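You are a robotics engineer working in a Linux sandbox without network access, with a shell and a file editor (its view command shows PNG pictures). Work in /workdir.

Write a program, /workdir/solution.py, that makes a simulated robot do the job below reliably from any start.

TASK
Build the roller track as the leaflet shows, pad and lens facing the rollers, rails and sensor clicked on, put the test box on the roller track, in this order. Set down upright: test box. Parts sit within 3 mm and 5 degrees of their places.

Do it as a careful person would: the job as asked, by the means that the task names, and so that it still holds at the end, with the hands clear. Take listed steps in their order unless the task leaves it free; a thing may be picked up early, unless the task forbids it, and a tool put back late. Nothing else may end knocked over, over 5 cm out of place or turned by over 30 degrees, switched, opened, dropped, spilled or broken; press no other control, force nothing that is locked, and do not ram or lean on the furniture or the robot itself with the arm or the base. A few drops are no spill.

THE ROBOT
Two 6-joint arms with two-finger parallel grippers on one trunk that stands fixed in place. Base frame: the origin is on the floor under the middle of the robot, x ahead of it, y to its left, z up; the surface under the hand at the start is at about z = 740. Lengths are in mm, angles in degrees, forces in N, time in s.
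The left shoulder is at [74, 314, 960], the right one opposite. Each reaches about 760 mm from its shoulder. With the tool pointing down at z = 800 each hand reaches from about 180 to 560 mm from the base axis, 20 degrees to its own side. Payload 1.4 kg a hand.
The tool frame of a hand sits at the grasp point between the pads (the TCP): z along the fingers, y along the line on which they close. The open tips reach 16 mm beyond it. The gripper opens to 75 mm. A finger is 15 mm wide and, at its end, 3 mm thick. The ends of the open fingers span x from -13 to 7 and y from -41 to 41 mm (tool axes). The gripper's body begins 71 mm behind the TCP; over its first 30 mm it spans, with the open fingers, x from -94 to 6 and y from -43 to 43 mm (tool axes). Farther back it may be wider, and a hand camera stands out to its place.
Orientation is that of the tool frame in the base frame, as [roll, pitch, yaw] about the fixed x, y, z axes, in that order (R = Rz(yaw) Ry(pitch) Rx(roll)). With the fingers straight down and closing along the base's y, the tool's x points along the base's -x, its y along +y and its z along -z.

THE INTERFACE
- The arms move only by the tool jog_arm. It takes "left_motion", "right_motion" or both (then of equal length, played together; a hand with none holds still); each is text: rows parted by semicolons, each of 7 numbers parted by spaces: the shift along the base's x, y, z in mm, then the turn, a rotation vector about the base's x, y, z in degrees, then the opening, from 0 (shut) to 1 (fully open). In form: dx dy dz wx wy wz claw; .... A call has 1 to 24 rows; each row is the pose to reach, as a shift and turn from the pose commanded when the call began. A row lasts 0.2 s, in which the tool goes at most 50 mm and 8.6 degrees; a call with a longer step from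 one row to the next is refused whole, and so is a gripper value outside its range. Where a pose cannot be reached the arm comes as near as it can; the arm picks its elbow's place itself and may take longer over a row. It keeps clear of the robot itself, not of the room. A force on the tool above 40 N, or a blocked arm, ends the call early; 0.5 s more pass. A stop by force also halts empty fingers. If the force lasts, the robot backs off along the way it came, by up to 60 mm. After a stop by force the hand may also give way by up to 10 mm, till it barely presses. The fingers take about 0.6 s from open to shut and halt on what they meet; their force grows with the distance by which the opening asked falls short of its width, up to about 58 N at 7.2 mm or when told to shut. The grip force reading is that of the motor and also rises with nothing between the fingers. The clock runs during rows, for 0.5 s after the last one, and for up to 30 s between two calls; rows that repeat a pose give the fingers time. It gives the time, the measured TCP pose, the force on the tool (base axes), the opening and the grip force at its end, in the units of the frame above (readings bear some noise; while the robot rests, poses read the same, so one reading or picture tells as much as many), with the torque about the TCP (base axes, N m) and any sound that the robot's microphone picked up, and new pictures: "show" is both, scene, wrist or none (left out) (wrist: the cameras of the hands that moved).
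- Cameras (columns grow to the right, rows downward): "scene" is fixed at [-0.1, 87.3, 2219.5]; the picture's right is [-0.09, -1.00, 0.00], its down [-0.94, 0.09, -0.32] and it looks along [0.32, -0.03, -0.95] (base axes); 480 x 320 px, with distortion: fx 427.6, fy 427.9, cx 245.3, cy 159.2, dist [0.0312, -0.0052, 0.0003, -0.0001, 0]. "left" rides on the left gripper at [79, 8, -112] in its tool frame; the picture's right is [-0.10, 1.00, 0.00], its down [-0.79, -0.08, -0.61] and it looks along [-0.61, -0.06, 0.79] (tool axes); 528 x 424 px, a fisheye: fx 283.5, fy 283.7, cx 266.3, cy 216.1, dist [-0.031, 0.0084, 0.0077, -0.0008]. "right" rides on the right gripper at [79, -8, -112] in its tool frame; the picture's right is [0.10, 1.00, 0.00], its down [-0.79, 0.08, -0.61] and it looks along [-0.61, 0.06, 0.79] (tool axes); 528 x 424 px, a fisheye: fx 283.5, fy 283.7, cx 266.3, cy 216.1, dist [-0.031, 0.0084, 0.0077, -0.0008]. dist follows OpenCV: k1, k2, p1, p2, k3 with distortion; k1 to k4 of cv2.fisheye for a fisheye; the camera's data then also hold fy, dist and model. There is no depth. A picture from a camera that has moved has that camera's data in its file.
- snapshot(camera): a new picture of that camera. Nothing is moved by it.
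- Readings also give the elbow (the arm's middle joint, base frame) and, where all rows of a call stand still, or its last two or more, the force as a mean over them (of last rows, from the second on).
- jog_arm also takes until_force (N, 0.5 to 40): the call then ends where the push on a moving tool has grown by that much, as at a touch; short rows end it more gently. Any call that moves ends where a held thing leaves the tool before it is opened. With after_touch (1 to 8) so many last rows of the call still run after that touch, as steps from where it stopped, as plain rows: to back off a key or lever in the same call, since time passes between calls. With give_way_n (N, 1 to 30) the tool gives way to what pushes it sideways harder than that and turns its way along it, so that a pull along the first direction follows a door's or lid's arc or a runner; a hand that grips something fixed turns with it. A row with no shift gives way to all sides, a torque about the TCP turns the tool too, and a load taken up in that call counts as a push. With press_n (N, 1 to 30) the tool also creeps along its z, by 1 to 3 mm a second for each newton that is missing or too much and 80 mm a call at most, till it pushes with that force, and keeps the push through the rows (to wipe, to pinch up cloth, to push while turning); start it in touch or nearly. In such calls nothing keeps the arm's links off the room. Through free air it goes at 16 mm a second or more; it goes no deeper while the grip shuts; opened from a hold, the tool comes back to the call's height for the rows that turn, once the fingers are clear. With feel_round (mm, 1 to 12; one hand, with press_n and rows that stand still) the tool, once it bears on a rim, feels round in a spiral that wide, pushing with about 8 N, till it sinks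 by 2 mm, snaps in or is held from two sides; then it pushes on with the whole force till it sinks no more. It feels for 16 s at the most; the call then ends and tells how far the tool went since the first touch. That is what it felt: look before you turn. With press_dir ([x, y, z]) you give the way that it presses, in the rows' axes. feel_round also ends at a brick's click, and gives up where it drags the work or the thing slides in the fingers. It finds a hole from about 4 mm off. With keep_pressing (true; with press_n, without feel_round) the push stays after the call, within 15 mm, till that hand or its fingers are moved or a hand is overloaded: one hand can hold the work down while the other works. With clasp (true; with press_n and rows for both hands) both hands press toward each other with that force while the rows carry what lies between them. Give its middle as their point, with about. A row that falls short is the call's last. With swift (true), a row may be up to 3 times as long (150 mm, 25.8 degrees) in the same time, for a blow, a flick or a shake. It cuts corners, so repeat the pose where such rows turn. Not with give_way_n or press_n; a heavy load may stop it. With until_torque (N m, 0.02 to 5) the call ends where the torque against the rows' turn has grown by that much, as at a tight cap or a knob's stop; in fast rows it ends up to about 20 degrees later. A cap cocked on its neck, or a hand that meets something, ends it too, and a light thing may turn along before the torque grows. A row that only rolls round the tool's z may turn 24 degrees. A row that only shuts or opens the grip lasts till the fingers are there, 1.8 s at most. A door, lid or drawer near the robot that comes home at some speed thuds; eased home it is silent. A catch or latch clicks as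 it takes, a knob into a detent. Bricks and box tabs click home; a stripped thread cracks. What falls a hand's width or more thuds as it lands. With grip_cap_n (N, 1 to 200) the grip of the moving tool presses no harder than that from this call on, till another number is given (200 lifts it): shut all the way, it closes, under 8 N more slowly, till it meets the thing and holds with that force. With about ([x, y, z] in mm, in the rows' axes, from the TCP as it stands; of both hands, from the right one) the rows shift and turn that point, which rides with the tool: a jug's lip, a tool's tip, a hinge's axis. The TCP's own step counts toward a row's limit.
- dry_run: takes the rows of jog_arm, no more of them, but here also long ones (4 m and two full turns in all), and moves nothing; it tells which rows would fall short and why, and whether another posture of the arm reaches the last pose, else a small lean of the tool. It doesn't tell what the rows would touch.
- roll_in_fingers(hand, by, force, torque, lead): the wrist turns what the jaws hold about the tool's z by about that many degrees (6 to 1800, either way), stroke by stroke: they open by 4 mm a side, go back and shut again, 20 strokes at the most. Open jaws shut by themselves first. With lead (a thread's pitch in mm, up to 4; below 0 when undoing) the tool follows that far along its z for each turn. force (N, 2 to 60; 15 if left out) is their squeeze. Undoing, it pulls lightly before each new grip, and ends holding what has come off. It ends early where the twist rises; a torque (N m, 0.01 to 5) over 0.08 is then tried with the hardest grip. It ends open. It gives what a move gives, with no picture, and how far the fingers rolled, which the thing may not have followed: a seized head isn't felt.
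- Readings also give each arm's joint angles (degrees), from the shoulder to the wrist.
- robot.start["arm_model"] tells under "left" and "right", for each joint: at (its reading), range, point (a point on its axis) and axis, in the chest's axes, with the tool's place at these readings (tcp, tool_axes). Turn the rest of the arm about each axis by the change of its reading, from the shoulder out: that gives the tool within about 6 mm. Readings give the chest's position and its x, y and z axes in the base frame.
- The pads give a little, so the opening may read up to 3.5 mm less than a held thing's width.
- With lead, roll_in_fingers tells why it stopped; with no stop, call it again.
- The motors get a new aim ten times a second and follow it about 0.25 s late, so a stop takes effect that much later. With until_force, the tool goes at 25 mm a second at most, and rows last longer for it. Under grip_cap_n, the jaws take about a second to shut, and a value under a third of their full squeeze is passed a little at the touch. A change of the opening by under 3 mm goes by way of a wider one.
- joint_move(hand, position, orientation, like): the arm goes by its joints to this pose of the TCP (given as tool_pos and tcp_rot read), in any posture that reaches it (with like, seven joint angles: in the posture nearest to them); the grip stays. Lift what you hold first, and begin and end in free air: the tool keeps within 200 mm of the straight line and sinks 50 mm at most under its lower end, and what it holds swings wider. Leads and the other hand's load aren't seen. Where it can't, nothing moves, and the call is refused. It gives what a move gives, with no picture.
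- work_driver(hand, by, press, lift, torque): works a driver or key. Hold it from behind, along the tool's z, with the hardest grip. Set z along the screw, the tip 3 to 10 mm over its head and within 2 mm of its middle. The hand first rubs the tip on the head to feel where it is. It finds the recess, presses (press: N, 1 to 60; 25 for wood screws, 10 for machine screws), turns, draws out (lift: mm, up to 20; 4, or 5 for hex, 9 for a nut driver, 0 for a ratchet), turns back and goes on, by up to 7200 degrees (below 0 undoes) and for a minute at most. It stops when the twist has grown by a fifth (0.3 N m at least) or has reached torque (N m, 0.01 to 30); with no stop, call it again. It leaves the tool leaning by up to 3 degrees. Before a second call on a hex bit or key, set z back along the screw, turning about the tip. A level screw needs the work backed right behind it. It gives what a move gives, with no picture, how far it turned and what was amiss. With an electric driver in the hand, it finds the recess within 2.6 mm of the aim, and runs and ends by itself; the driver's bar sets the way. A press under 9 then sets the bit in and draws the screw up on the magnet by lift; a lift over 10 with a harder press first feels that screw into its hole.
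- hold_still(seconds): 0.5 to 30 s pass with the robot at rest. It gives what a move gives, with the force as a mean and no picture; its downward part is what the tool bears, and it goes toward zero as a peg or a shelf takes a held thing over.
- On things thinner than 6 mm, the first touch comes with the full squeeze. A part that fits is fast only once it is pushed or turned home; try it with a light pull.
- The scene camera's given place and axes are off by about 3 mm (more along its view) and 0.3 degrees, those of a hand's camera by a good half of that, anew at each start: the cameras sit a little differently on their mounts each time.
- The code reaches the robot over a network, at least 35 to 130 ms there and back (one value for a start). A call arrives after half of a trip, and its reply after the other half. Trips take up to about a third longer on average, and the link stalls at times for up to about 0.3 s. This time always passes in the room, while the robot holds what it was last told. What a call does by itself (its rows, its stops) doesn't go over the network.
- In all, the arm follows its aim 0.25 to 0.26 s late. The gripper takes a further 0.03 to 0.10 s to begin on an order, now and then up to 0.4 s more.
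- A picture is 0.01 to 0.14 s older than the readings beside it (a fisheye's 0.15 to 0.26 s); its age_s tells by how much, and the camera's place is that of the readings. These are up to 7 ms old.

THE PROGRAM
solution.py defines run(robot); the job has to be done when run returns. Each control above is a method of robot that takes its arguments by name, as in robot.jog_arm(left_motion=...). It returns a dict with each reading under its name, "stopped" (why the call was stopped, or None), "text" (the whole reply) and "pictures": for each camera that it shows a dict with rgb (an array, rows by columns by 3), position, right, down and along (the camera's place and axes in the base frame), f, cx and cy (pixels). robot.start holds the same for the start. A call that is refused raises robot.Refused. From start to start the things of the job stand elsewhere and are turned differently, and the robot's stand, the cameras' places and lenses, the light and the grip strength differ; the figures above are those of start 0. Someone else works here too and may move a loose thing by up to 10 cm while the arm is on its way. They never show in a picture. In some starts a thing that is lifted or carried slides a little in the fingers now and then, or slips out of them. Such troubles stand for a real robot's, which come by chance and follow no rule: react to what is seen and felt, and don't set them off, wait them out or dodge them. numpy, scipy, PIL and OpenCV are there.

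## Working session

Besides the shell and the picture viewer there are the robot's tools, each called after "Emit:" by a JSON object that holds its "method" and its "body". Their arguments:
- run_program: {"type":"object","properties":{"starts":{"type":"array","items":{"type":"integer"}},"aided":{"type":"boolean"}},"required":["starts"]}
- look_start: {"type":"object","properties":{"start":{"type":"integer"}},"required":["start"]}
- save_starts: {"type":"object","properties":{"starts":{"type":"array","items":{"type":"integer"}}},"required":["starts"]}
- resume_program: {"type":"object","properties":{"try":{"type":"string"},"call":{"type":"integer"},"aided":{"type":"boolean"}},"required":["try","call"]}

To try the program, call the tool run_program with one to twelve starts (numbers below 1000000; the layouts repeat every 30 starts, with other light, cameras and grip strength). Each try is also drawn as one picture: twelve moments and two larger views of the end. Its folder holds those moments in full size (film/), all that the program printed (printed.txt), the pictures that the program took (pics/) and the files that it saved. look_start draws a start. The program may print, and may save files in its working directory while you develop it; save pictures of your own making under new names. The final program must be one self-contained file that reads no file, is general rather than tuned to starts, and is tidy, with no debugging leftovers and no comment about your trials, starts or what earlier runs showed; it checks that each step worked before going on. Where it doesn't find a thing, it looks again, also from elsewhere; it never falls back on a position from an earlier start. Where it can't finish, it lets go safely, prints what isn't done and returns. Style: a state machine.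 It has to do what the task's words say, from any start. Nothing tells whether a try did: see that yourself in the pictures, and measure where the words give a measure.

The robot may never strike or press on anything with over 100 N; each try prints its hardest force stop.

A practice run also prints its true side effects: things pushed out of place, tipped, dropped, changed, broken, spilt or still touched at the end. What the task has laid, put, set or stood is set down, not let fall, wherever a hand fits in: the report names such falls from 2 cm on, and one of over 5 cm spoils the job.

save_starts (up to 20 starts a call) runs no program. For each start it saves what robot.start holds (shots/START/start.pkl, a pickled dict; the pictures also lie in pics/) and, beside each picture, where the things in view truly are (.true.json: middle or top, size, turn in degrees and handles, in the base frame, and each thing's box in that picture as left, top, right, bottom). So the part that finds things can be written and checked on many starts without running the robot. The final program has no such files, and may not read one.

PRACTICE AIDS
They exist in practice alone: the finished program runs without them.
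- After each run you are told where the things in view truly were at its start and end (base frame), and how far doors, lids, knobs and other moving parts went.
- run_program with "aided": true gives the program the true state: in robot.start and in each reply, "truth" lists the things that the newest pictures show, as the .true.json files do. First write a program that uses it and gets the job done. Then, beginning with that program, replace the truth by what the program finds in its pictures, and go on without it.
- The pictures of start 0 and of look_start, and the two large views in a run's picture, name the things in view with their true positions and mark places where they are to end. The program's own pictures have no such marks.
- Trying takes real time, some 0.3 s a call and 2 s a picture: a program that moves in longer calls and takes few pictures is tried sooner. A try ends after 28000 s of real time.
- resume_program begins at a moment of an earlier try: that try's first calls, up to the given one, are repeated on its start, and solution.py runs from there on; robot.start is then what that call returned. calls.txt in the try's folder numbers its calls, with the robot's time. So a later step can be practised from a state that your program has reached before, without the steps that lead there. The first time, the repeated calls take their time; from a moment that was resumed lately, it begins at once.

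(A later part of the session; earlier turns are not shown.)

```bash
cd /workdir/dev; cat src/p6* src/p7*
```

```text
# ---------------------------------------------------------------------------------------------
# Finding things anywhere on the table. A pattern is a list of layers (heights, weighted points):
# the points are laid over a map of the picture, as it would fall on planes at those heights.
# ---------------------------------------------------------------------------------------------

HUES = {'blue': (116, 40, 0.25), 'yellow': (-80, 14, 0.42), 'orange': (-33, 19, 0.4), 'brown': (-52, 19, 0.14),
        'green': (-140, 40, 0.2)}     # hue, its spread and the least saturation, all against the table's grey


def ramp(value, middle, width):
    return np.clip(0.5 + (value - middle) / width, 0, 1)


def colours(view):
    """For each colour that matters, how surely each pixel has it."""
    if view.colours:
        return view.colours
    level = np.log((view.smooth + 4) / (view.grey + 4))
    red, blue = level[..., 0] - level[..., 1], level[..., 2] - level[..., 1]
    hue, saturation = np.degrees(np.arctan2(blue, red)), np.hypot(red, blue)
    maps = {name: ramp(-np.abs(hue - middle), -spread, 8) * ramp(saturation, least, least / 2)
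            for name, (middle, spread, least) in HUES.items()}
    maps['dark'] = ramp(-level.max(2), 0.95, 0.3)
    maps['grey'] = ramp(-saturation, -0.25, 0.1)
    weakest, square = view.smooth.min(2), np.ones((21, 21))
    maps['ink'] = ramp(1 - weakest / np.maximum(cv2.morphologyEx(weakest, cv2.MORPH_CLOSE, square), 1), 0.22, 0.25)
    maps['bright'] = ramp(weakest / np.maximum(cv2.morphologyEx(weakest, cv2.MORPH_OPEN, square[:7, :7]), 1), 1.15, 0.3)
    view.colours.update(maps)
    return maps


def weighted(points, total):
    return np.c_[points, np.full(len(points), total / len(points))]


def patch(x0, x1, y0, y1, step=1.5):
    return grid(np.arange(x0 + step / 2, x1, step), np.arange(y0 + step / 2, y1, step))


def block_pattern(half, rim=9):
    """A block shows its colour all over its footprint, at every height, and not around it."""
    x, y, z = half
    around = patch(-x - rim, x + rim, -y - rim, y + rim)
    around = around[(np.abs(around) > (x + 1, y + 1)).any(1)]
    return [((2, 2 * z - 1), np.vstack([weighted(patch(-x, x, -y, y), 1), weighted(around, -0.6)]))]


def bars(x0, x1, ys, total, width=10):
    return weighted(np.vstack([patch(x0, x1, y - width / 2, y + width / 2) for y in ys]), total)


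def leaflet_pattern():
    """The title and the eight drawings are inked, the rows between them are blank."""
    drawings = [a + offset for a in (-155, -52, 52, 155) for offset in span(28, 4)]
    gaps, row = [a + offset for a in (-103, 0, 103) for offset in span(4, 2)], span(200, 4)
    rows = [(272, row[row < 8], 0.2), (272, row[row > 30], -0.2), (290, row, -0.1), (218, row, -0.15),
            (180, drawings, 0.4), (138, row, -0.2), (102, row[row > -45], -0.15), (50, drawings, 0.4), (75, gaps, -0.1)]
    slant = np.radians(LEAFLET_SLANT)
    return [([b * np.sin(slant)], weighted(grid(a, [b * np.cos(slant)]), total)) for b, a, total in rows]


LEAFLET_SLANT = 55.0
FRAME_PATTERN = [([PLATE_TOP], np.vstack([bars(-156, 187, (-67, 67), 1), bars(-156, 187, (-48, 48), -0.5),
                                          bars(-186, -162, (-67, 67), -0.15), bars(193, 217, (-67, 67), -0.15)])),
                 ([17], weighted(np.vstack([patch(x - 7, x + 7, -50, 50) for x in (-143, 135)]), 0.3))]
CRADLE_PATTERN = [([8, 28], np.vstack([bars(-145, 145, (-69, 69), 1, 14), bars(-145, 145, (-95, 95), -0.6),
                                       bars(-170, -150, (-69, 69), -0.2), bars(150, 170, (-69, 69), -0.2)]))]


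def pattern_scores(view, image, pattern, yaws, area, cell):
    """The pattern's score at every yaw and every cell of an area (middle, reach), and the cells."""
    border = int(max(norm(points[:, :2]).max() for _, points in pattern) / cell) + 1
    xs, ys = (middle + span(reach + border * cell, cell) for middle, reach in zip(*area))
    cells = grid(xs, ys, [TABLE]).reshape(len(xs), len(ys), 3)
    size = fft.next_fast_len(len(xs), True), fft.next_fast_len(len(ys), True)
    spectra = np.zeros((len(yaws), size[0], size[1] // 2 + 1), np.complex64)
    for heights, points in pattern:
        planes = [view.pixels(cells + (0, 0, height)) for height in heights]
        layer = fft.rfft2(np.mean([sample(image, uv) * view.sees(uv) for uv in planes], 0, np.float32), size)
        for spectrum, yaw in zip(spectra, yaws):
            index = np.rint(-points[:, :2] @ rot((0, 0, yaw))[:2, :2].T / cell).astype(int)
            kernel = np.bincount(np.ravel_multi_index(index.T, size, 'wrap'), points[:, 2], size[0] * size[1])
            spectrum += layer * fft.rfft2(kernel.reshape(size).astype(np.float32))
    inner = np.s_[border:len(xs) - border, border:len(ys) - border]
    return fft.irfft2(spectra, size)[(..., *inner)], cells[inner]


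def match_pattern(view, image, pattern, yaws, area, count=1):
    """The best few places of a pattern as (score, pose on the table)."""
    scores, cells = pattern_scores(view, image, pattern, yaws, area, 5.0)
    found = []
    for _ in range(count):
        k, i, j = np.unravel_index(scores.argmax(), scores.shape)
        scores[:, norm(cells - cells[i, j]) < 15] = -1
        close = yaws[k] + (yaws[1] - yaws[0]) * span(1, 0.25)
        fine, places = pattern_scores(view, image, pattern, close, (cells[i, j, :2], (12, 12)), 2.0)
        k, i, j = np.unravel_index(fine.argmax(), fine.shape)
        found.append((float(fine.max()), flat(*places[i, j, :2], close[k])))
    return sorted(found, key=lambda result: -result[0])


def levelled(T, like):
    """T with the height and the tilt of another pose."""
    return displaced(like, difference(like, T) * [1, 1, 0, 0, 0, 1])


def fit_on_table(view, shape, candidates):
    """Of some rough poses of a big shape, the one whose edges fit best, and that fit."""
    results = []
    for T in candidates:
        expected = inv(view.T) @ T
        fit = refine(view, shape, expected, expected, expected, (8, 8, 0.5, 0.1, 0.1, 3), sigmas=(2, 1.4, 1, 0.7, 0.7))
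        results.append((levelled(view.T @ fit.M, T), fit))
    return max(results, key=lambda result: result[1].share)


def shown(view, M, points, others):
    """The pixels of points of a shape at pose M in camera axes, and which of them nothing else hides."""
    P = carry(M, points)
    free = view.sees(view.project(P))
    for other, M_other in others:
        free &= ~other.hides(inv(M_other)[:3, 3], carry(inv(M_other), P), 1.5)
    return view.project(P), free


def colour_share(view, kind, T, others=()):
    """How much of the picture's area that a part at pose T would fill has the part's colour."""
    M = inv(view.T) @ T
    uv, free = shown(view, M, kind.skin, others)
    rays = inv(M)[:3, 3] - kind.skin
    areas = np.maximum((rays * kind.normals).sum(1), 0) / norm(rays) ** 3 * free
    share = sample(colours(view)[kind.colour], uv[None])[0] @ areas / max(areas.sum(), 1e-12)
    log('      colour', kind.colour, round(share, 2), free.sum())
    return share


def mark_rating(view, kind, T, others=()):
    """From -0.5 to 0.5: how well the mark that tells a part's front from its back agrees with a pose."""
    (colour, points), M = kind.mark, inv(view.T) @ T
    uv, free = shown(view, M, points, others)
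    free &= ~Shape([centred(*kind.half)]).hides(inv(M)[:3, 3], points, -0.45)
    return (sample(colours(view)[colour], uv[None])[0] - 0.5) @ free / max(free.sum(), len(points) / 2)


def block_of(thing, margin=0):
    return thing.T, -thing.kind.half - margin, thing.kind.half + margin


def known_blocks(site, but=None):
    """The blocks that fill all that is on the map and has a colour."""
    blocks = [(site.leaflet, (-212, 0, 0), (212, 297, 0)), (site.cradle, (-148, -81, 0), (148, 81, 38))]
    blocks += [block_of(thing, 3) for thing in site.things if thing is not but and thing.kind is not ROLLER]
    return [block for block in blocks if block[0] is not None and block[0] is not but]


def find_frame(view):
    found = match_pattern(view, colours(view)['bright'], FRAME_PATTERN, range(0, 360, 4), ((480, 0), (250, 400)), 3)
    T, fit = fit_on_table(view, FRAME, [T @ flip for _, T in found for flip in (np.eye(4), flat(31, 0, 180, 0))])
    return T if fit.good(0.4, 200) else None


def find_leaflet(view):
    (score, T), = match_pattern(view, colours(view)['ink'], leaflet_pattern(), range(-135, -44, 6), ((650, 0), (300, 500)))
    return T @ turn(x=LEAFLET_SLANT) if score > 0.25 else None


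def find_cradle(view, area):
    (score, T), = match_pattern(view, colours(view)['brown'], CRADLE_PATTERN, range(-90, 90, 4), area)
    return T if score > 0.3 else None


def count_rollers(site, view):
    """Maps the rollers in the cradle; an empty slot shows wood."""
    for T in site.slots(site.cradle):
        uv = view.pixels(carry(T, grid([-3, 0, 3], span(45, 5), [2])))
        blue, brown = (sample(colours(view)[colour], uv[None]).mean() for colour in ('blue', 'brown'))
        kind = BRAKE if blue > 0.5 else ROLLER if brown < 0.4 else None
        if kind in site.missing() and view.sees(uv).mean() > 0.8:
            site.things.append(Thing(kind, T))


def find_block(view, kind, area, lie=None):
    """The best place for a part by its colour, and the score of that place. It is upright unless a lie is given."""
    lie = kind.lies[0] if lie is None else lie
    half, yaws = np.abs(np.rint(lie[:3, :3])) @ kind.half, range(0, 180, int(min(600 / kind.half.max(), 30)))
    (score, T), = match_pattern(view, colours(view)[kind.colour] - 0.35, block_pattern(half), yaws, area)
    return T @ lie, score


def take_stock(site, view):
    """Adds to the map what it lacks and the view shows."""
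    if site.frame is None:
        site.frame = find_frame(view)
    if site.leaflet is None:
        site.leaflet = find_leaflet(view)
    if site.frame is None:
        return
    if site.cradle is None or any(kind.round for kind in site.missing()):
        T = find_cradle(view.without(known_blocks(site, site.cradle)), site.work_area())
        if T is not None and view.sees(view.pixels(np.array(site.slots(T))[:, :3, 3])).all():
            site.things = [thing for thing in site.things if not site.rests_in(site.cradle, thing)]
            site.cradle = T
            count_rollers(site, view)
    for kind in site.missing():
        if not kind.round:
            T, score = find_block(view.without(known_blocks(site)), kind, site.work_area())
            log('found', kind.name, round(score, 2), T[:2, 3], round(yaw_of(T)))
            if score > 0.36:
                site.things.append(Thing(kind, T))


# ---------------------------------------------------------------------------------------------
# Moving about and seeing from the hand
# ---------------------------------------------------------------------------------------------

CAMERA_TURNS = grid([0], [0], [-8, 0, 8], span(6, 0.6), span(6, 0.6), span(3, 1.5))
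TABLE_SHIFTS = grid(span(20, 2.5), span(20, 2.5), span(8, 4), [0], [0], span(9, 3))
SEAT_SHIFTS = grid(span(10, 2), span(10, 2), span(14, 2), [0], [0], [0])
AIR_SHIFTS = grid(span(20, 2.5), span(20, 2.5), span(20, 2.5), [0], [0], span(4, 4))
SLIDES = grid(span(14, 2), span(1.5, 1.5), span(12, 2), [0], span(14, 2), [0])


class Worker:
    """The two arms and the map.

    arm is the one at work. held is the pose in its tool of the part that it holds, gripped that pose as it was when
    the fingers shut or the part last slid. giver is the arm that holds a part out for the other to take.
    dropped are the kinds of part that have slipped out, and may no longer be upright.
    """

    def __init__(self, robot):
        self.robot, self.site = robot, Site()
        self.arms = {hand: Arm(robot, hand, self.site.sightings[hand]) for hand in SIDE}
        self.arm, self.move, self.held, self.gripped = self.arms['right'], None, None, None
        self.giver, self.dropped = None, set()

    def load(self):
        return None if self.held is None else self.move.thing

    def travel(self, T, pace=1.0):
        arm, balls = self.arm, gripper_balls(round(self.arm.opening))
        if self.load():
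            load = part_balls(self.load().kind)
            balls = np.vstack([balls, np.c_[carry(self.held, load[:, :3]), load[:, 3] + 8]])
        arm.follow(route(arm.hand, arm.aim, arm.aim_for(T), balls, self.site.obstacles(self.load())), pace)

    def park(self, hand):
        self.arm = self.arms[hand]
        if not self.arm.parked:
            self.travel(parking(hand, np.array(self.robot.start['pictures']['scene']['position'])))
            self.arm.parked = True

    def take_turn(self, hand):
        if not self.giver:
            self.park(OTHER[hand])
        self.arm = self.arms[hand]

    def look_at(self, point, distance, hands=tuple(SIDE), unlike=()):
        hand, T = viewpoint(self.site, point, distance, hands, unlike)
        self.take_turn(hand)
        self.travel(T)
        return self.arm.look()

    def hiders(self, view, but=()):
        """The shapes that may hide something else in a view, with their poses in the camera's axes."""
        return [(thing.kind.shape, inv(self.arm.mount) @ self.held if thing is self.load() else inv(view.T) @ thing.T)
                for thing in self.site.things if thing not in but]

    def surroundings(self, view, thing):
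        return self.hiders(view, [thing]) + [(FRAME, inv(view.T) @ self.site.frame)]

    def fix_on_frame(self, view, wide=True):
        """Finds the camera's true pose from the frame and what is built into it."""
        shape, inside = self.site.model(self.site.frame, self.load())
        expected = inv(view.T) @ self.site.frame
        others = self.hiders(view, inside + [t for t in self.site.things if t is not self.load() and self.site.rests_in(self.site.cradle, t)])
        starts = [expected] + (search(view, shape, expected, np.eye(4), CAMERA_TURNS, others) if wide else [])
        fit = best_fit(view, shape, starts, expected, inv(self.arm.mount), (6, 6, 6, 2, 2, 2), others)
        if not fit.good(0.5, 80):
            if wide:
                raise Trouble('the frame is not seen')
            return self.fix_on_frame(view)
        self.arm.anchor(view, self.site.frame @ inv(fit.M))

    def fit_standing(self, view, shape, guesses, others):
        """The fit of a shape that stands on the table near one of the guesses."""
        fits = []
        for T in guesses:
            expected, about = inv(view.T) @ T, inv(view.T) @ pose(T[:3, 3])
            starts = [expected] + search(view, shape, expected, about, TABLE_SHIFTS, others, 1 + 2 // len(guesses))
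            fits.append(best_fit(view, shape, starts, expected, about, (20, 20, 4, 1, 1, 10), others))
        return max(fits, key=lambda fit: fit.share)

    def find_cradle(self, view):
        site = self.site
        shape, inside = site.model(site.cradle, self.load())
        fit = self.fit_standing(view, shape, [site.cradle], self.hiders(view, inside))
        if not fit.good(0.55, 80):
            raise Trouble('the cradle is not where it was')
        T = levelled(view.T @ fit.M, site.cradle)
        self.arm.anchor(view, T @ inv(fit.M))
        for roller in inside:
            roller.T = T @ inv(site.cradle) @ roller.T
        site.cradle = T

    def find_by_colour(self, view, thing, lie=None):
        return find_block(view.without(known_blocks(self.site, thing)), thing.kind, (thing.T[:2, 3], (120, 120)), lie)

    def find_on_table(self, view, thing, wide):
        """Finds a loose part by its edges, and with wide also by its colour all around."""
        kind, others, guesses = thing.kind, self.surroundings(view, thing), [thing.T]
        if wide and upright(thing.T):
            T, score = self.find_by_colour(view, thing)
            log('   colour', round(score, 2), difference(thing.T, T)[:2], round(yaw_of(T) - yaw_of(thing.T)))
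            guesses += [T @ turn(z=angle) for angle in ((0, 22.5, 45, 67.5) if kind is SENSOR else (0,))]
        fit = self.fit_standing(view, kind.shape, guesses, others)
        if kind.mark and wide and upright(thing.T):
            fit = self.tell_front(view, thing, levelled(view.T @ fit.M, thing.T), others)
        T = levelled(view.T @ fit.M, thing.T)
        if not (fit.good(0.55, 20) and colour_share(view, kind, view.T @ fit.M, others) > 0.45 and (wide or close(T, thing.T, 7, 4))):
            if wide:
                raise Trouble(f'the {kind.name} is not where it was')
            return self.find_on_table(view, thing, True)
        self.arm.anchor(view, T @ inv(fit.M))
        thing.T = facing_like(kind, T, thing.T)

    def tell_front(self, view, thing, T, others):
        """Of the fits that differ by whole sides of the part, the one that agrees with its mark."""
        kind = thing.kind
        poses = [T @ turn(z=angle) for angle in range(0, 360, 90 if kind is SENSOR else 180)]
        fits = [self.fit_standing(view, kind.shape, [T], others) for T in poses]
        ratings = [fit.share + mark_rating(view, kind, view.T @ fit.M, others)
                   + 0.3 * (thing.sure and close(T, thing.T, 20, 20)) for T, fit in zip(poses, fits)]
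        log('   facing', np.array2string(np.array(ratings), precision=2))
        thing.sure = np.diff(sorted(ratings))[-1] > 0.25
        return fits[np.argmax(ratings)]

    def tell_lie(self, view, thing):
        """Finds whether a part that has slipped out stands or lies, and which way: its foot will have moved least."""
        kind, others, options = thing.kind, self.surroundings(view, thing), []
        foot = grid([-1, 1], [-1, 1], [-1]) * kind.half
        for lie in kind.lies:
            found, _ = self.find_by_colour(view, thing, lie)
            for T in (found, displaced(found, (0, 0, 0, 0, 0, 180))):
                fit = self.fit_standing(view, kind.shape, [pose((*thing.T[:2, 3], T[2, 3]), T[:3, :3]), T], others)
                T = levelled(view.T @ fit.M, T)
                if fit.good(0.55, 20) and colour_share(view, kind, view.T @ fit.M, others) > 0.45:
                    mark = mark_rating(view, kind, view.T @ fit.M, others) / 3 if kind.mark else 0
                    options.append((fit.share + mark - min(norm(carry(T, foot) - carry(thing.T, foot)).mean(), 40) / 400, T))
                    log('   lie', T[:3, 2], T[:3, 3], '%.2f %.2f %.2f' % (fit.share, mark, options[-1][0]))
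        if not options:
            raise Trouble(f'the {kind.name} is not where it fell')
        thing.T = max(options, key=lambda option: option[0])[1]
        thing.sure = not (kind.mark and upright(thing.T))

    def find_offered(self, view, thing):
        """Finds the camera's true pose from the part that the other hand holds out."""
        view.cover_gripper(inv(self.giver.true()) @ view.T, self.giver.opening)
        shape, expected = thing.kind.shape, inv(view.T) @ thing.T
        starts = [expected] + search(view, shape, expected, expected, AIR_SHIFTS)
        fit = best_fit(view, shape, starts, expected, expected, (12, 12, 12, 3, 3, 3))
        if not (fit.good(0.55, 30) and colour_share(view, thing.kind, view.T @ fit.M) > 0.45):
            raise Trouble(f'the {thing.kind.name} is not seen in the other hand')
        self.arm.anchor(view, thing.T @ inv(fit.M))

    def find_in_holder(self, view, thing, holder):
        """Finds a part in or on the frame or the cradle; the camera's pose is known."""
        kind, (shape, inside) = thing.kind, self.site.model(holder, thing)
        others = self.hiders(view, inside + [thing]) + [(shape, inv(view.T) @ holder)]
        expected = inv(view.T) @ thing.T
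        starts = [expected] + search(view, kind.shape, expected, expected, SEAT_SHIFTS, others, 2)
        fit = best_fit(view, kind.shape, starts, expected, expected, (3, 4, 3, 2, 2, 2), others, trust=0.2)
        T = view.T @ fit.M
        if not (fit.good(0.35 if kind is ROLLER else 0.5, 15) and colour_share(view, kind, T, others) > 0.4
                or kind is ROLLER and fit.good(0.62, 60)):
            raise Trouble(f'the {kind.name} is not where it should be')
        slot = min(self.site.slots(holder), key=lambda slot: norm(slot[:3, 3] - T[:3, 3]))
        off = carry(inv(slot) @ T, kind.feet)
        sunk = kind.round and np.abs(off[:, ::2]).max() < 7
        thing.T = pose(carry(slot, (0, off[:, 1].mean(), 0)), thing.T[:3, :3]) if sunk else T

    def find(self, view, thing, wide=True):
        """Brings the pose of a part up to date."""
        site = self.site
        if self.giver:
            self.find_offered(view, thing)
        elif site.rests_in(site.cradle, thing):
            self.find_cradle(view)
            self.find_in_holder(view, thing, site.cradle)
        elif site.over_frame(thing) and not site.on_table(thing):
            self.fix_on_frame(view, wide)
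            self.find_in_holder(view, thing, site.frame)
        elif site.over_frame(thing, 80) and thing.sure and self.hidden(view, thing):
            self.fix_on_frame(view, wide)
        else:
            if site.over_frame(thing, 80):
                with suppress(Trouble):
                    self.fix_on_frame(view, wide)
            if thing.kind in self.dropped and not thing.sure:
                self.tell_lie(view, thing)
            self.find_on_table(view, thing, wide)

    def hidden(self, view, thing):
        return shown(view, inv(view.T) @ thing.T, thing.kind.skin, self.surroundings(view, thing))[1].mean() < 0.22

    def neighbours_moved(self, view):
        """Follows the other loose parts near the hand, which someone may have shifted: whether any was."""
        site, moved = self.site, False
        for thing in site.things:
            if thing is not self.move.thing and site.on_table(thing) and norm(thing.T[:2, 3] - view.T[:2, 3]) < 330:
                T, score = self.find_by_colour(view, thing)
                if score > 0.45 and colour_share(view, thing.kind, thing.T) < 0.3 and norm(T[:2, 3] - thing.T[:2, 3]) > 25:
                    log('   MOVED', thing.kind.name, thing.T[:2, 3], T[:2, 3], round(score, 2))
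                    thing.T, thing.sure, moved = T, not thing.kind.mark and thing.kind not in self.dropped, True
        return moved

    def find_in_hand(self, view, wide):
        """Brings held up to date. Without wide, a part that is too hidden is taken to sit as before."""
        kind, about = self.move.thing.kind, inv(self.arm.mount)
        expected = about @ self.gripped
        others = [(self.site.model(self.site.frame, self.move.thing)[0], inv(view.T) @ self.site.frame)]
        firm = best_fit(view, kind.shape, [about @ self.held], expected, about, (1.3, 1, 1.3, 0.5, 0.8, 0.5), others)
        starts = [firm.M] + search(view, kind.shape, expected, about, SLIDES, others, 2 if wide else 1)
        slid = best_fit(view, kind.shape, starts, expected, about, (5, 1.5, 5, 0.5, 5, 0.5), others)
        better = slid.share > firm.share + 0.08 + 8 / (firm.count + 1)
        fit = slid if better and (slid.count > 0.7 * firm.count or not firm.good(0.45, 15)) else firm
        if fit.good(0.45, 15) and (kind is ROLLER or colour_share(view, kind, view.T @ fit.M, others) > 0.4):
            self.held = self.arm.mount @ fit.M
            self.gripped = self.held if fit is slid else self.gripped
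        elif wide:
            raise Trouble(f'the {kind.name} is not seen in the hand')

    def gripping(self):
        return self.move.width - 5.5 < self.arm.opening < self.move.width + 3

    def check_grip(self):
        if not self.gripping():
            raise Trouble(f'the grip is {self.arm.opening:.1f} mm wide, not {self.move.width:.0f}')
```

```bash
cd /workdir/dev; cat src/p8*
```

```text
# ---------------------------------------------------------------------------------------------
# The job
# ---------------------------------------------------------------------------------------------

HOVER = 5.0
PATIENCE = 25
LOOKOUTS = [(-220, 0), (-100, -330), (-100, 330), (-40, 0), (100, -200), (100, 200), (-220, -250), (-220, 250), (-140, -500), (-140, 500)]


class Job(Worker):
    """The state machine: each state is a method that gives the next one.

    survey -> choose -> approach -> grasp -> bring -> align -> find_seat -> push_home -> release -> verify
    -> choose ... -> review -> finish. Trouble in any state leads to recover.
    """

    def __init__(self, robot):
        super().__init__(robot)
        self.troubles = self.attempts = 0
        self.sought = self.landing = self.given = None

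    def run(self):
        state = self.survey
        while state and self.troubles < PATIENCE + 8:
            try:
                state = state()
            except Exception as trouble:    # besides Trouble: a refused call, or a sum that fails on an odd picture
                log(traceback.format_exc()) if type(trouble) is not Trouble else None
                print(f'{state.__name__}: {trouble}')
                self.troubles += 1
                state = self.recover if self.troubles < PATIENCE + 5 else self.let_go
        undone = [kind.name for kind, seats in leaflet_steps() for seat in seats if not self.site.filled(seat)]
        print('Not done: ' + ', '.join(undone) if undone else 'The track is built and the test box is on it.')

    def scene(self):
        for hand in SIDE:
            self.park(hand)
        return View(self.robot.snapshot(camera='scene')['pictures']['scene'])

    def survey(self):
        """Maps all that is not built in; what the scene camera does not show is sought with the hands."""
        site, view, before = self.site, self.scene(), self.site.things
        site.things, site.cradle = [t for t in before if t.seat is not None or site.rests_in(site.frame, t)], None
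        take_stock(site, view)
        middle = np.array([500, 0]) if site.frame is None else site.work_area()[0]
        places = list(middle + LOOKOUTS)
        if site.cradle is not None and any(kind.round for kind in site.missing()):
            places.insert(0, site.cradle[:2, 3])
        for x, y in places:
            if site.missing():
                with suppress(Trouble):
                    take_stock(site, self.look_at(np.array([x, y, TABLE]), 380))
        if site.frame is None:
            print('The frame is not found.')
            return self.finish
        for thing in site.things:
            thing.sure &= thing.seat is not None or thing.kind not in self.dropped
        for hand, arm in self.arms.items():
            if not arm.sightings.places:
                self.fix_on_frame(self.look_at(site.frame[:3, 3], 320, [hand]))
        return self.choose

    def choose(self):
        site = self.site
        if self.giver:
            return self.reach_over
        kind, seats = site.open_step()
        loose = [thing for thing in site.things if thing.seat is None]
        if kind is None:
            return self.review
        if self.troubles >= PATIENCE or not any(thing.kind is kind for thing in loose):
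            return self.finish
        if not all(thing.sure for thing in loose):
            return self.inspect
        self.move, self.attempts = self.plan(kind, seats, loose), 0
        if self.move is None:
            print(f'There is no way to place the {kind.name}.')
            return self.finish
        self.sought = self.move.thing
        return self.approach

    def plan(self, kind, seats, loose):
        """What has toppled is stood up first; then what is in the way is put by; then the step itself is done."""
        site = self.site
        for thing in loose:
            if thing.kind.falls and not upright(thing.T):
                return plan_righting(site, thing)
        for thing in loose:
            if thing.kind is not kind and (site.in_the_way(thing) or kind is RAIL and len(seats) == 2 and gets_hemmed_in(site, thing)):
                move, _ = plan_move(site, [thing], dict(leaflet_steps())[thing.kind][0], aside=True)
                if move:
                    return move
        seat = max(seats, key=lambda s: norm((site.frame @ s)[:2, 3] - loose[0].T[:2, 3])) if kind.round else seats[0]
        return plan_move(site, [thing for thing in loose if thing.kind is kind], seat)[0]

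    def inspect(self):
        """Looks at a part from close by, to tell its front from its back."""
        thing, rays = next(thing for thing in self.site.things if not thing.sure), []
        self.sought = thing
        while not thing.sure:
            if len(rays) == 4:
                raise Trouble(f'the front of the {thing.kind.name} is not seen')
            self.find(self.look_at(thing.T[:3, 3] + (0, 0, thing.kind.half[2]), 190, unlike=rays), thing)
            rays.append(self.arm.ray())
        return self.choose

    def approach(self):
        move = self.move
        self.take_turn(move.hand)
        self.arm.claw = move.opening / FULL_OPENING
        planned = move.thing.T @ move.pick
        self.travel(backed(planned, LOOK_HEIGHT))
        view = self.arm.look()
        return self.grasp if self.still_there(view, planned, True) and not self.neighbours_moved(view) else self.choose

    def still_there(self, view, planned, wide):
        """Finds the part that is to be picked up: whether the planned grasp still fits it."""
        self.find(view, self.move.thing, wide)
        return self.move.thing.sure and close(planned, self.move.thing.T @ self.move.pick, 14, 6)

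    def grasp(self):
        arm, move, thing = self.arm, self.move, self.move.thing
        planned = thing.T @ move.pick
        if not arm.reaches(planned):
            self.site.shunned[arm.hand].append(planned)
            self.troubles += 0.25
            return self.choose
        tips = carry(planned, grid([-7, 7], [-move.opening / 2, move.opening / 2], [16]))
        clearance = carry(thing.T, thing.kind.skin)[:, 2].max() + 9 - tips[:, 2].min()
        for _ in range(4):
            arm.move(backed(thing.T @ move.pick, clearance))
            if not self.still_there(arm.look(), planned, False):
                arm.move(backed(arm.true(), 40))
                return self.choose
            off = untwist(inv(backed(thing.T @ move.pick, clearance)) @ arm.true())
            log('   hover', off)
            if abs(off[1]) < 0.18 * (move.opening - move.width) and norm(off[:3]) < 5 and norm(off[3:]) < 2.5:
                break
        for attempt in range(4):
            arm.move(thing.T @ move.pick, step=12)
            log('   down', untwist(inv(thing.T @ move.pick) @ arm.true()))
            if close(thing.T @ move.pick, arm.true(), 3 + attempt, 6):
                break
        else:
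            raise Trouble('the fingers are held up above the part')
        off = untwist(inv(thing.T @ move.pick) @ arm.true()) * (1, 0, 1, 0, 1, 0)
        arm.set_opening(0, grip_cap_n=thing.kind.squeeze)
        self.check_grip()
        self.held = self.gripped = inv(move.grasp @ twist(off))
        if self.giver:
            return self.take_over
        arm.move((backed if self.site.on_table(thing) else raised)(arm.true(), LOOK_HEIGHT), step=20)
        self.check_grip()
        return self.bring if move.rest[2, 3] < TABLE + 150 else self.offer

    def offer(self):
        """Holds out a part that had toppled."""
        arm = self.arm
        self.travel(self.tool_for(0), 0.8)
        view = arm.look()
        self.check_grip()
        self.find_in_hand(view, True)
        self.move.thing.T = arm.true() @ self.held
        self.site.waiting = arm_solids(arm.hand, arm.true(), arm.opening)
        self.giver, self.given, self.held, self.arm = arm, (self.move, self.held), None, self.arms[OTHER[arm.hand]]
        return self.reach_over

    def reach_over(self):
        giver, (move, held) = self.giver, self.given
        self.attempts += 1
        if self.attempts <= 3 and self.troubles < PATIENCE:
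            self.move = plan_taking(self.site, move.thing, move.thing.T, giver.hand, giver.true(), move.opening)[0]
            if self.move:
                return self.approach
        self.park(OTHER[giver.hand])
        self.site.shunned[giver.hand].append(move.place @ move.grasp)
        self.arm, self.move, self.held, self.gripped, self.giver, self.site.waiting = giver, move, held, held, None, []
        raise Trouble(f'the other hand cannot take the {move.thing.kind.name}')

    def take_over(self):
        """Both hands hold the part: the giver lets go and clears away."""
        taker, giver, held = self.arm, self.giver, self.held
        self.giver, self.held, self.site.waiting = None, None, arm_solids(taker.hand, taker.true(), taker.opening)
        try:
            giver.set_opening(self.given[0].opening)
            giver.move(backed(giver.true(), LOOK_HEIGHT), step=20)
            self.park(giver.hand)
        finally:
            self.arm, self.held, self.site.waiting = taker, held, []
            self.move = plan_ending(self.site, self.move, held) or self.move
        return self.bring

    def bring(self):
        """Carries the part to its place. If it has slid in the fingers, the end of the move is planned anew."""
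        move = self.move
        self.travel(self.tool_for(move.thing.kind.entry + 35), 0.8)
        self.check_grip()
        self.measure(wide=True)
        if close(inv(move.grasp), self.held, 6, 4) and strain(move.hand, self.arm.reading_for(self.tool_for(0))) < 60:
            return self.align
        self.move = plan_ending(self.site, move, self.held, move.seat) or move
        return self.align if close(self.move.place, move.place, 20, 15) else self.bring

    def measure(self, wide=False):
        """Looks at the held part and at what it is to go into; gives its feet's offsets from their places."""
        site, move, view = self.site, self.move, self.arm.look()
        self.check_grip()
        self.find_in_hand(view, wide)
        if move.seat is not None or site.rests_in(site.frame, Thing(move.thing.kind, move.rest)):
            self.fix_on_frame(view, wide)
        elif move.thing.kind.round:
            before = inv(site.cradle)
            self.find_cradle(view)
            move.place, move.rest = site.cradle @ before @ move.place, site.cradle @ before @ move.rest
        part, feet = self.arm.true() @ self.held, move.thing.kind.feet
        off = (carry(part, feet) - carry(move.place, feet)) @ move.rest[:3, :3]
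        log('   feet', *off, 'turn', difference(move.place, part)[3:] @ move.rest[:3, :3])
        return off

    def tool_for(self, height):
        """The pose of the tool that has the held part at a height over its place."""
        return raised(self.move.place, height) @ inv(self.held)

    def steer(self, shift=(0, 0)):
        """Brings the held part just over its seat, or by a shift beside it, and notes the aim that lands it there."""
        arm, move, kind = self.arm, self.move, self.move.thing.kind
        aside = pose(move.rest[:3, :2] @ shift)
        for attempt in range(6):
            arm.move(aside @ self.tool_for(kind.entry + HOVER), 12)
            off = np.abs(self.measure() - (*shift, kind.entry + HOVER)).max(0)
            if (off < np.array([*kind.aim, 4]) * (1 + 0.15 * attempt)).all():
                break
        if off.max() > 7:
            raise Trouble(f'the {kind.name} does not come over its seat')
        self.landing = raised(arm.aim_for(aside @ self.tool_for(0), friction=kind is not RAIL), kind.entry) @ self.held
        arm.clicked = False

    def align(self):
        kind = self.move.thing.kind
        if self.move.seat is None and not kind.round:
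            return self.set_down
        self.steer()
        return self.find_pins if kind is RAIL else self.find_post if kind is SENSOR else self.push_home

    def rub(self, rows, size, depths, forces):
        """Wiggles the part about the pose landing, with the depth and the push going from one value to another."""
        kind = self.move.thing.kind
        k, fraction = np.arange(rows), np.linspace(0, 1, rows)
        waves = np.c_[np.sin(3 * np.pi * fraction if kind.click else 1.4 * k), np.sin(1.4 * k), np.sin(0.85 * k)]
        waves = np.vstack([waves * size * kind.wiggle, np.zeros((2, 3))])
        depth, force = (np.interp(np.r_[fraction, 1, 1], (0, 0.8), values) for values in (depths, forces))
        shifts = np.c_[waves[:, :2], -depth] @ self.move.rest[:3, :3].T
        aims = displaced(self.landing, np.c_[shifts, waves[:, 2:] * (0, 0, 1)]) @ inv(self.held)
        with suppress(Trouble):     # a blocked arm only ends the push; the look that follows tells how it went
            self.arm.play(np.array([self.arm.loaded(aim, push) for aim, push in zip(aims, force)]))

    def correct_landing(self, x=1, y=1, yaw=1):
        """Takes the error that the arm is seen to make out of landing, along the chosen axes of the seat."""
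        R, error = self.move.rest[:3, :3], difference(self.arm.true() @ self.held, self.move.place)
        self.landing = displaced(self.landing, np.r_[R @ (error[:3] @ R * (x, y, 0)), 0, 0, yaw * error[5]])

    def ease_off(self, height):
        self.arm.aim_at(raised(self.landing, height) @ inv(self.held))

    def push_home(self):
        """Lowers a part that does not click into its seat. Once its slots guide it, it only has to sit right across."""
        kind, depth = self.move.thing.kind, 0
        for attempt in range(5):
            self.rub(8, 1, (depth, kind.entry), (0, 4 if kind.round else 2))
            off = self.measure()
            height, astray = off[:, 2].max(), norm(off[:, :2].mean(0) * kind.play)
            guided = height < max(kind.entry / 2, 5)
            if guided and (attempt == 4 or height < 5 + 2 * attempt and astray < 1.3 + 0.2 * attempt):
                return self.release
            self.correct_landing(*(kind.play + (kind is BOX,) if guided else ()))
            depth = kind.entry - 8 if guided else -HOVER
            self.ease_off(-depth)
        raise Trouble(f'the {kind.name} does not go home')

    def find_pins(self):
        """Rubs a rail over its pins with a light push till it drops onto them."""
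        move, entry, depth = self.move, self.move.thing.kind.entry, 0
        for _ in range(5):
            self.rub(22, 1, (depth, depth), (1, 3.5))
            off = self.measure()
            self.correct_landing()
            if off[:, 2].min() < entry - 4 and np.abs(off[:, :2]).max() > 5:
                raise Trouble('the rail is beside its pins')
            if self.arm.clicked or off[:, 2].max() < entry - 4.5:
                return self.click_home if close(move.place, move.rest, 5, 2) else self.release
            depth = max(entry - off[:, 2].mean(), 1) if off[:, 2].min() < entry - 3 else 0
            self.ease_off(-depth or HOVER)
        raise Trouble('the rail does not find its pins')

    def find_post(self):
        """Lowers the sensor onto its post. Where it stays on top, it is tried a little to one side."""
        arm, move = self.arm, self.move
        across = np.cross((move.place @ move.grasp)[:3, 1], (0, 0, 1)) @ move.rest[:3, :2]
        for shift in (1.8, -1.8, 0, 3.3, -3.3, 0):
            arm.aim_at(raised(self.landing, -SENSOR.entry - 1) @ inv(self.held), 4)
            off = self.measure()
            if arm.clicked or off[0, 2] < 5.5 and norm(off[0, :2]) < 5:
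                return self.click_home
            arm.move(raised(arm.true(), SENSOR.entry + HOVER + 2 - off[0, 2]), 8)
            self.steer(shift * across)
        raise Trouble('the sensor does not find its post')

    def click_home(self):
        entry = self.move.thing.kind.entry
        for force in (5, 8, 12):
            if not self.arm.clicked:
                self.rub(8, 0.3, (entry, entry), (force - 4, force))
        return self.release

    def set_down(self):
        """Stands a part on the table."""
        self.arm.move(self.tool_for(12), 12)
        self.arm.aim_at(self.arm.loaded(self.arm.aim_for(self.tool_for(-2)), 3), 6)
        return self.release

    def release(self):
        arm, move = self.arm, self.move
        arm.aim_at(raised(arm.aim_for(arm.true()), -3))
        move.thing.T, move.thing.sure, self.held = move.rest, upright(move.thing.T) or not move.thing.kind.falls, None
        arm.set_opening(move.opening)
        arm.move(backed(arm.true(), LOOK_HEIGHT), step=20)
        return self.press_home if move.seat is not None and move.thing.kind.click and not arm.clicked else self.verify

    def press_home(self):
        """Presses with the shut fingertips on a part that is on its pins but has not clicked."""
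        arm, move = self.arm, self.move
        top = carry(move.rest, (move.grasp[0, 3], 0, move.thing.kind.half[2]))
        tool = pose(top, (move.place @ move.grasp)[:3, :3]) @ pose((0, 0, -18))
        arm.set_opening(0, grip_cap_n=10)
        for _ in range(2):
            arm.move(raised(tool, 22), 12)
            self.fix_on_frame(arm.look())
        aim = arm.aim_for(tool)
        for force in (4, 8, 12, 16, 20, 24):
            if not arm.clicked:
                with suppress(Trouble):
                    arm.aim_at(arm.loaded(aim, force), 6)
                log('   press', force, difference(tool, arm.true()))
        arm.aim_at(aim)
        arm.move(raised(tool, 30))
        arm.claw = move.opening / FULL_OPENING
        arm.move(backed(move.place @ move.grasp, LOOK_HEIGHT))
        return self.verify

    def verify(self):
        """Looks at the part that was let go. One that is not in its place stays loose and is picked up again."""
        self.find(self.arm.look(), self.move.thing)
        return self.judge

    def judge(self):
        move, thing, kind = self.move, self.move.thing, self.move.thing.kind
        off = untwist(inv(move.rest) @ thing.T)
        height = np.abs(carry(thing.T, kind.feet) - carry(move.rest, kind.feet))[:, 2].max()
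        log('seated', off)
        if move.seat is None:
            return self.choose
        placed = height < 4 and abs(off[5]) < 4 and norm(off[:2]) < 4.5 and norm(off[:2] * kind.play) < 2.4 + 0.3 * thing.misses
        if placed or kind.click and self.arm.clicked:
            shift = np.zeros(3) if kind.click else move.rest[:3, :2] @ off[:2]
            thing.seat, thing.T = move.seat, pose(shift) @ self.site.frame @ move.seat
        else:
            print(f'The {kind.name} is not in its place.')
            thing.misses += 1
            self.troubles += 1
        return self.choose

    def recover(self):
        arm = self.arm
        if self.load() and self.gripping():
            self.attempts += 1
            arm.move(raised(arm.true(), 45 * (arm.true()[2, 3] < TABLE + 170)), 8)
            if not upright(self.move.rest):
                self.move.place = self.move.rest = self.move.start.T @ self.move.pick @ inv(self.move.grasp)
            elif self.attempts % 3 == 0 or self.troubles >= PATIENCE:
                self.move.thing.misses += 1
                self.site.shunned[arm.hand].append(self.move.place @ self.move.grasp)
                self.move = plan_ending(self.site, self.move, self.held) or self.move
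            return self.bring
        if self.load() and self.load().kind.falls:
            self.dropped.add(self.load().kind)
            self.load().sure = False
        self.held = None
        if self.move and self.move.hand == arm.hand and not arm.parked:
            self.site.shunned[arm.hand].append(self.move.thing.T @ self.move.pick)
            with suppress(Trouble):
                arm.set_opening(max(self.move.opening, arm.opening))
                arm.move(backed(arm.true(), 50 * (arm.true()[2, 3] < TABLE + 130)))
        if self.giver:
            return self.reach_over
        return self.finish if self.troubles >= PATIENCE else self.look_again if self.sought else self.survey

    def look_again(self):
        """Seeks the part in hand at its last place from two other sides, before all is mapped anew."""
        thing, rays, self.sought = self.sought, [self.arm.ray()], None
        for distance in (240, 300):
            view = self.look_at(thing.T[:3, 3], distance, unlike=rays)
            rays.append(self.arm.ray())
            try:
                self.find(view, thing)
            except Trouble:
                continue
            return self.judge if self.move and self.move.thing is thing and close(self.move.rest, thing.T, 25, 25) else self.choose
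        self.site.things.remove(thing)
        return self.survey

    def review(self):
        """With the hands clear, checks in the scene picture that the coloured parts are still in their places."""
        view = self.scene()
        seen, _ = fit_on_table(view, self.site.model(self.site.frame)[0], [self.site.frame])
        view.T = self.site.frame @ inv(seen) @ view.T
        for thing in self.site.things:
            if thing.kind is not ROLLER and colour_share(view, thing.kind, thing.T, self.hiders(view, [thing])) < 0.2:
                thing.seat, self.sought = None, thing
                raise Trouble(f'the {thing.kind.name} has left its place')

    def let_go(self):
        """The last resort: lowers what is held till it touches something, and opens."""
        arm = self.arm
        if self.load():
            lowest = carry(arm.true() @ self.held, self.load().kind.skin)[:, 2].min()
            with suppress(Trouble):
                arm.aim_at(raised(arm.aim, TABLE - lowest - 10), 5, until_force=10)
            self.held = None
            arm.set_opening(self.move.opening)
            arm.move(backed(arm.true(), LOOK_HEIGHT))
        return self.finish

    def finish(self):
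        for hand in SIDE:
            self.park(hand)


def run(robot):
    Job(robot).run()
```

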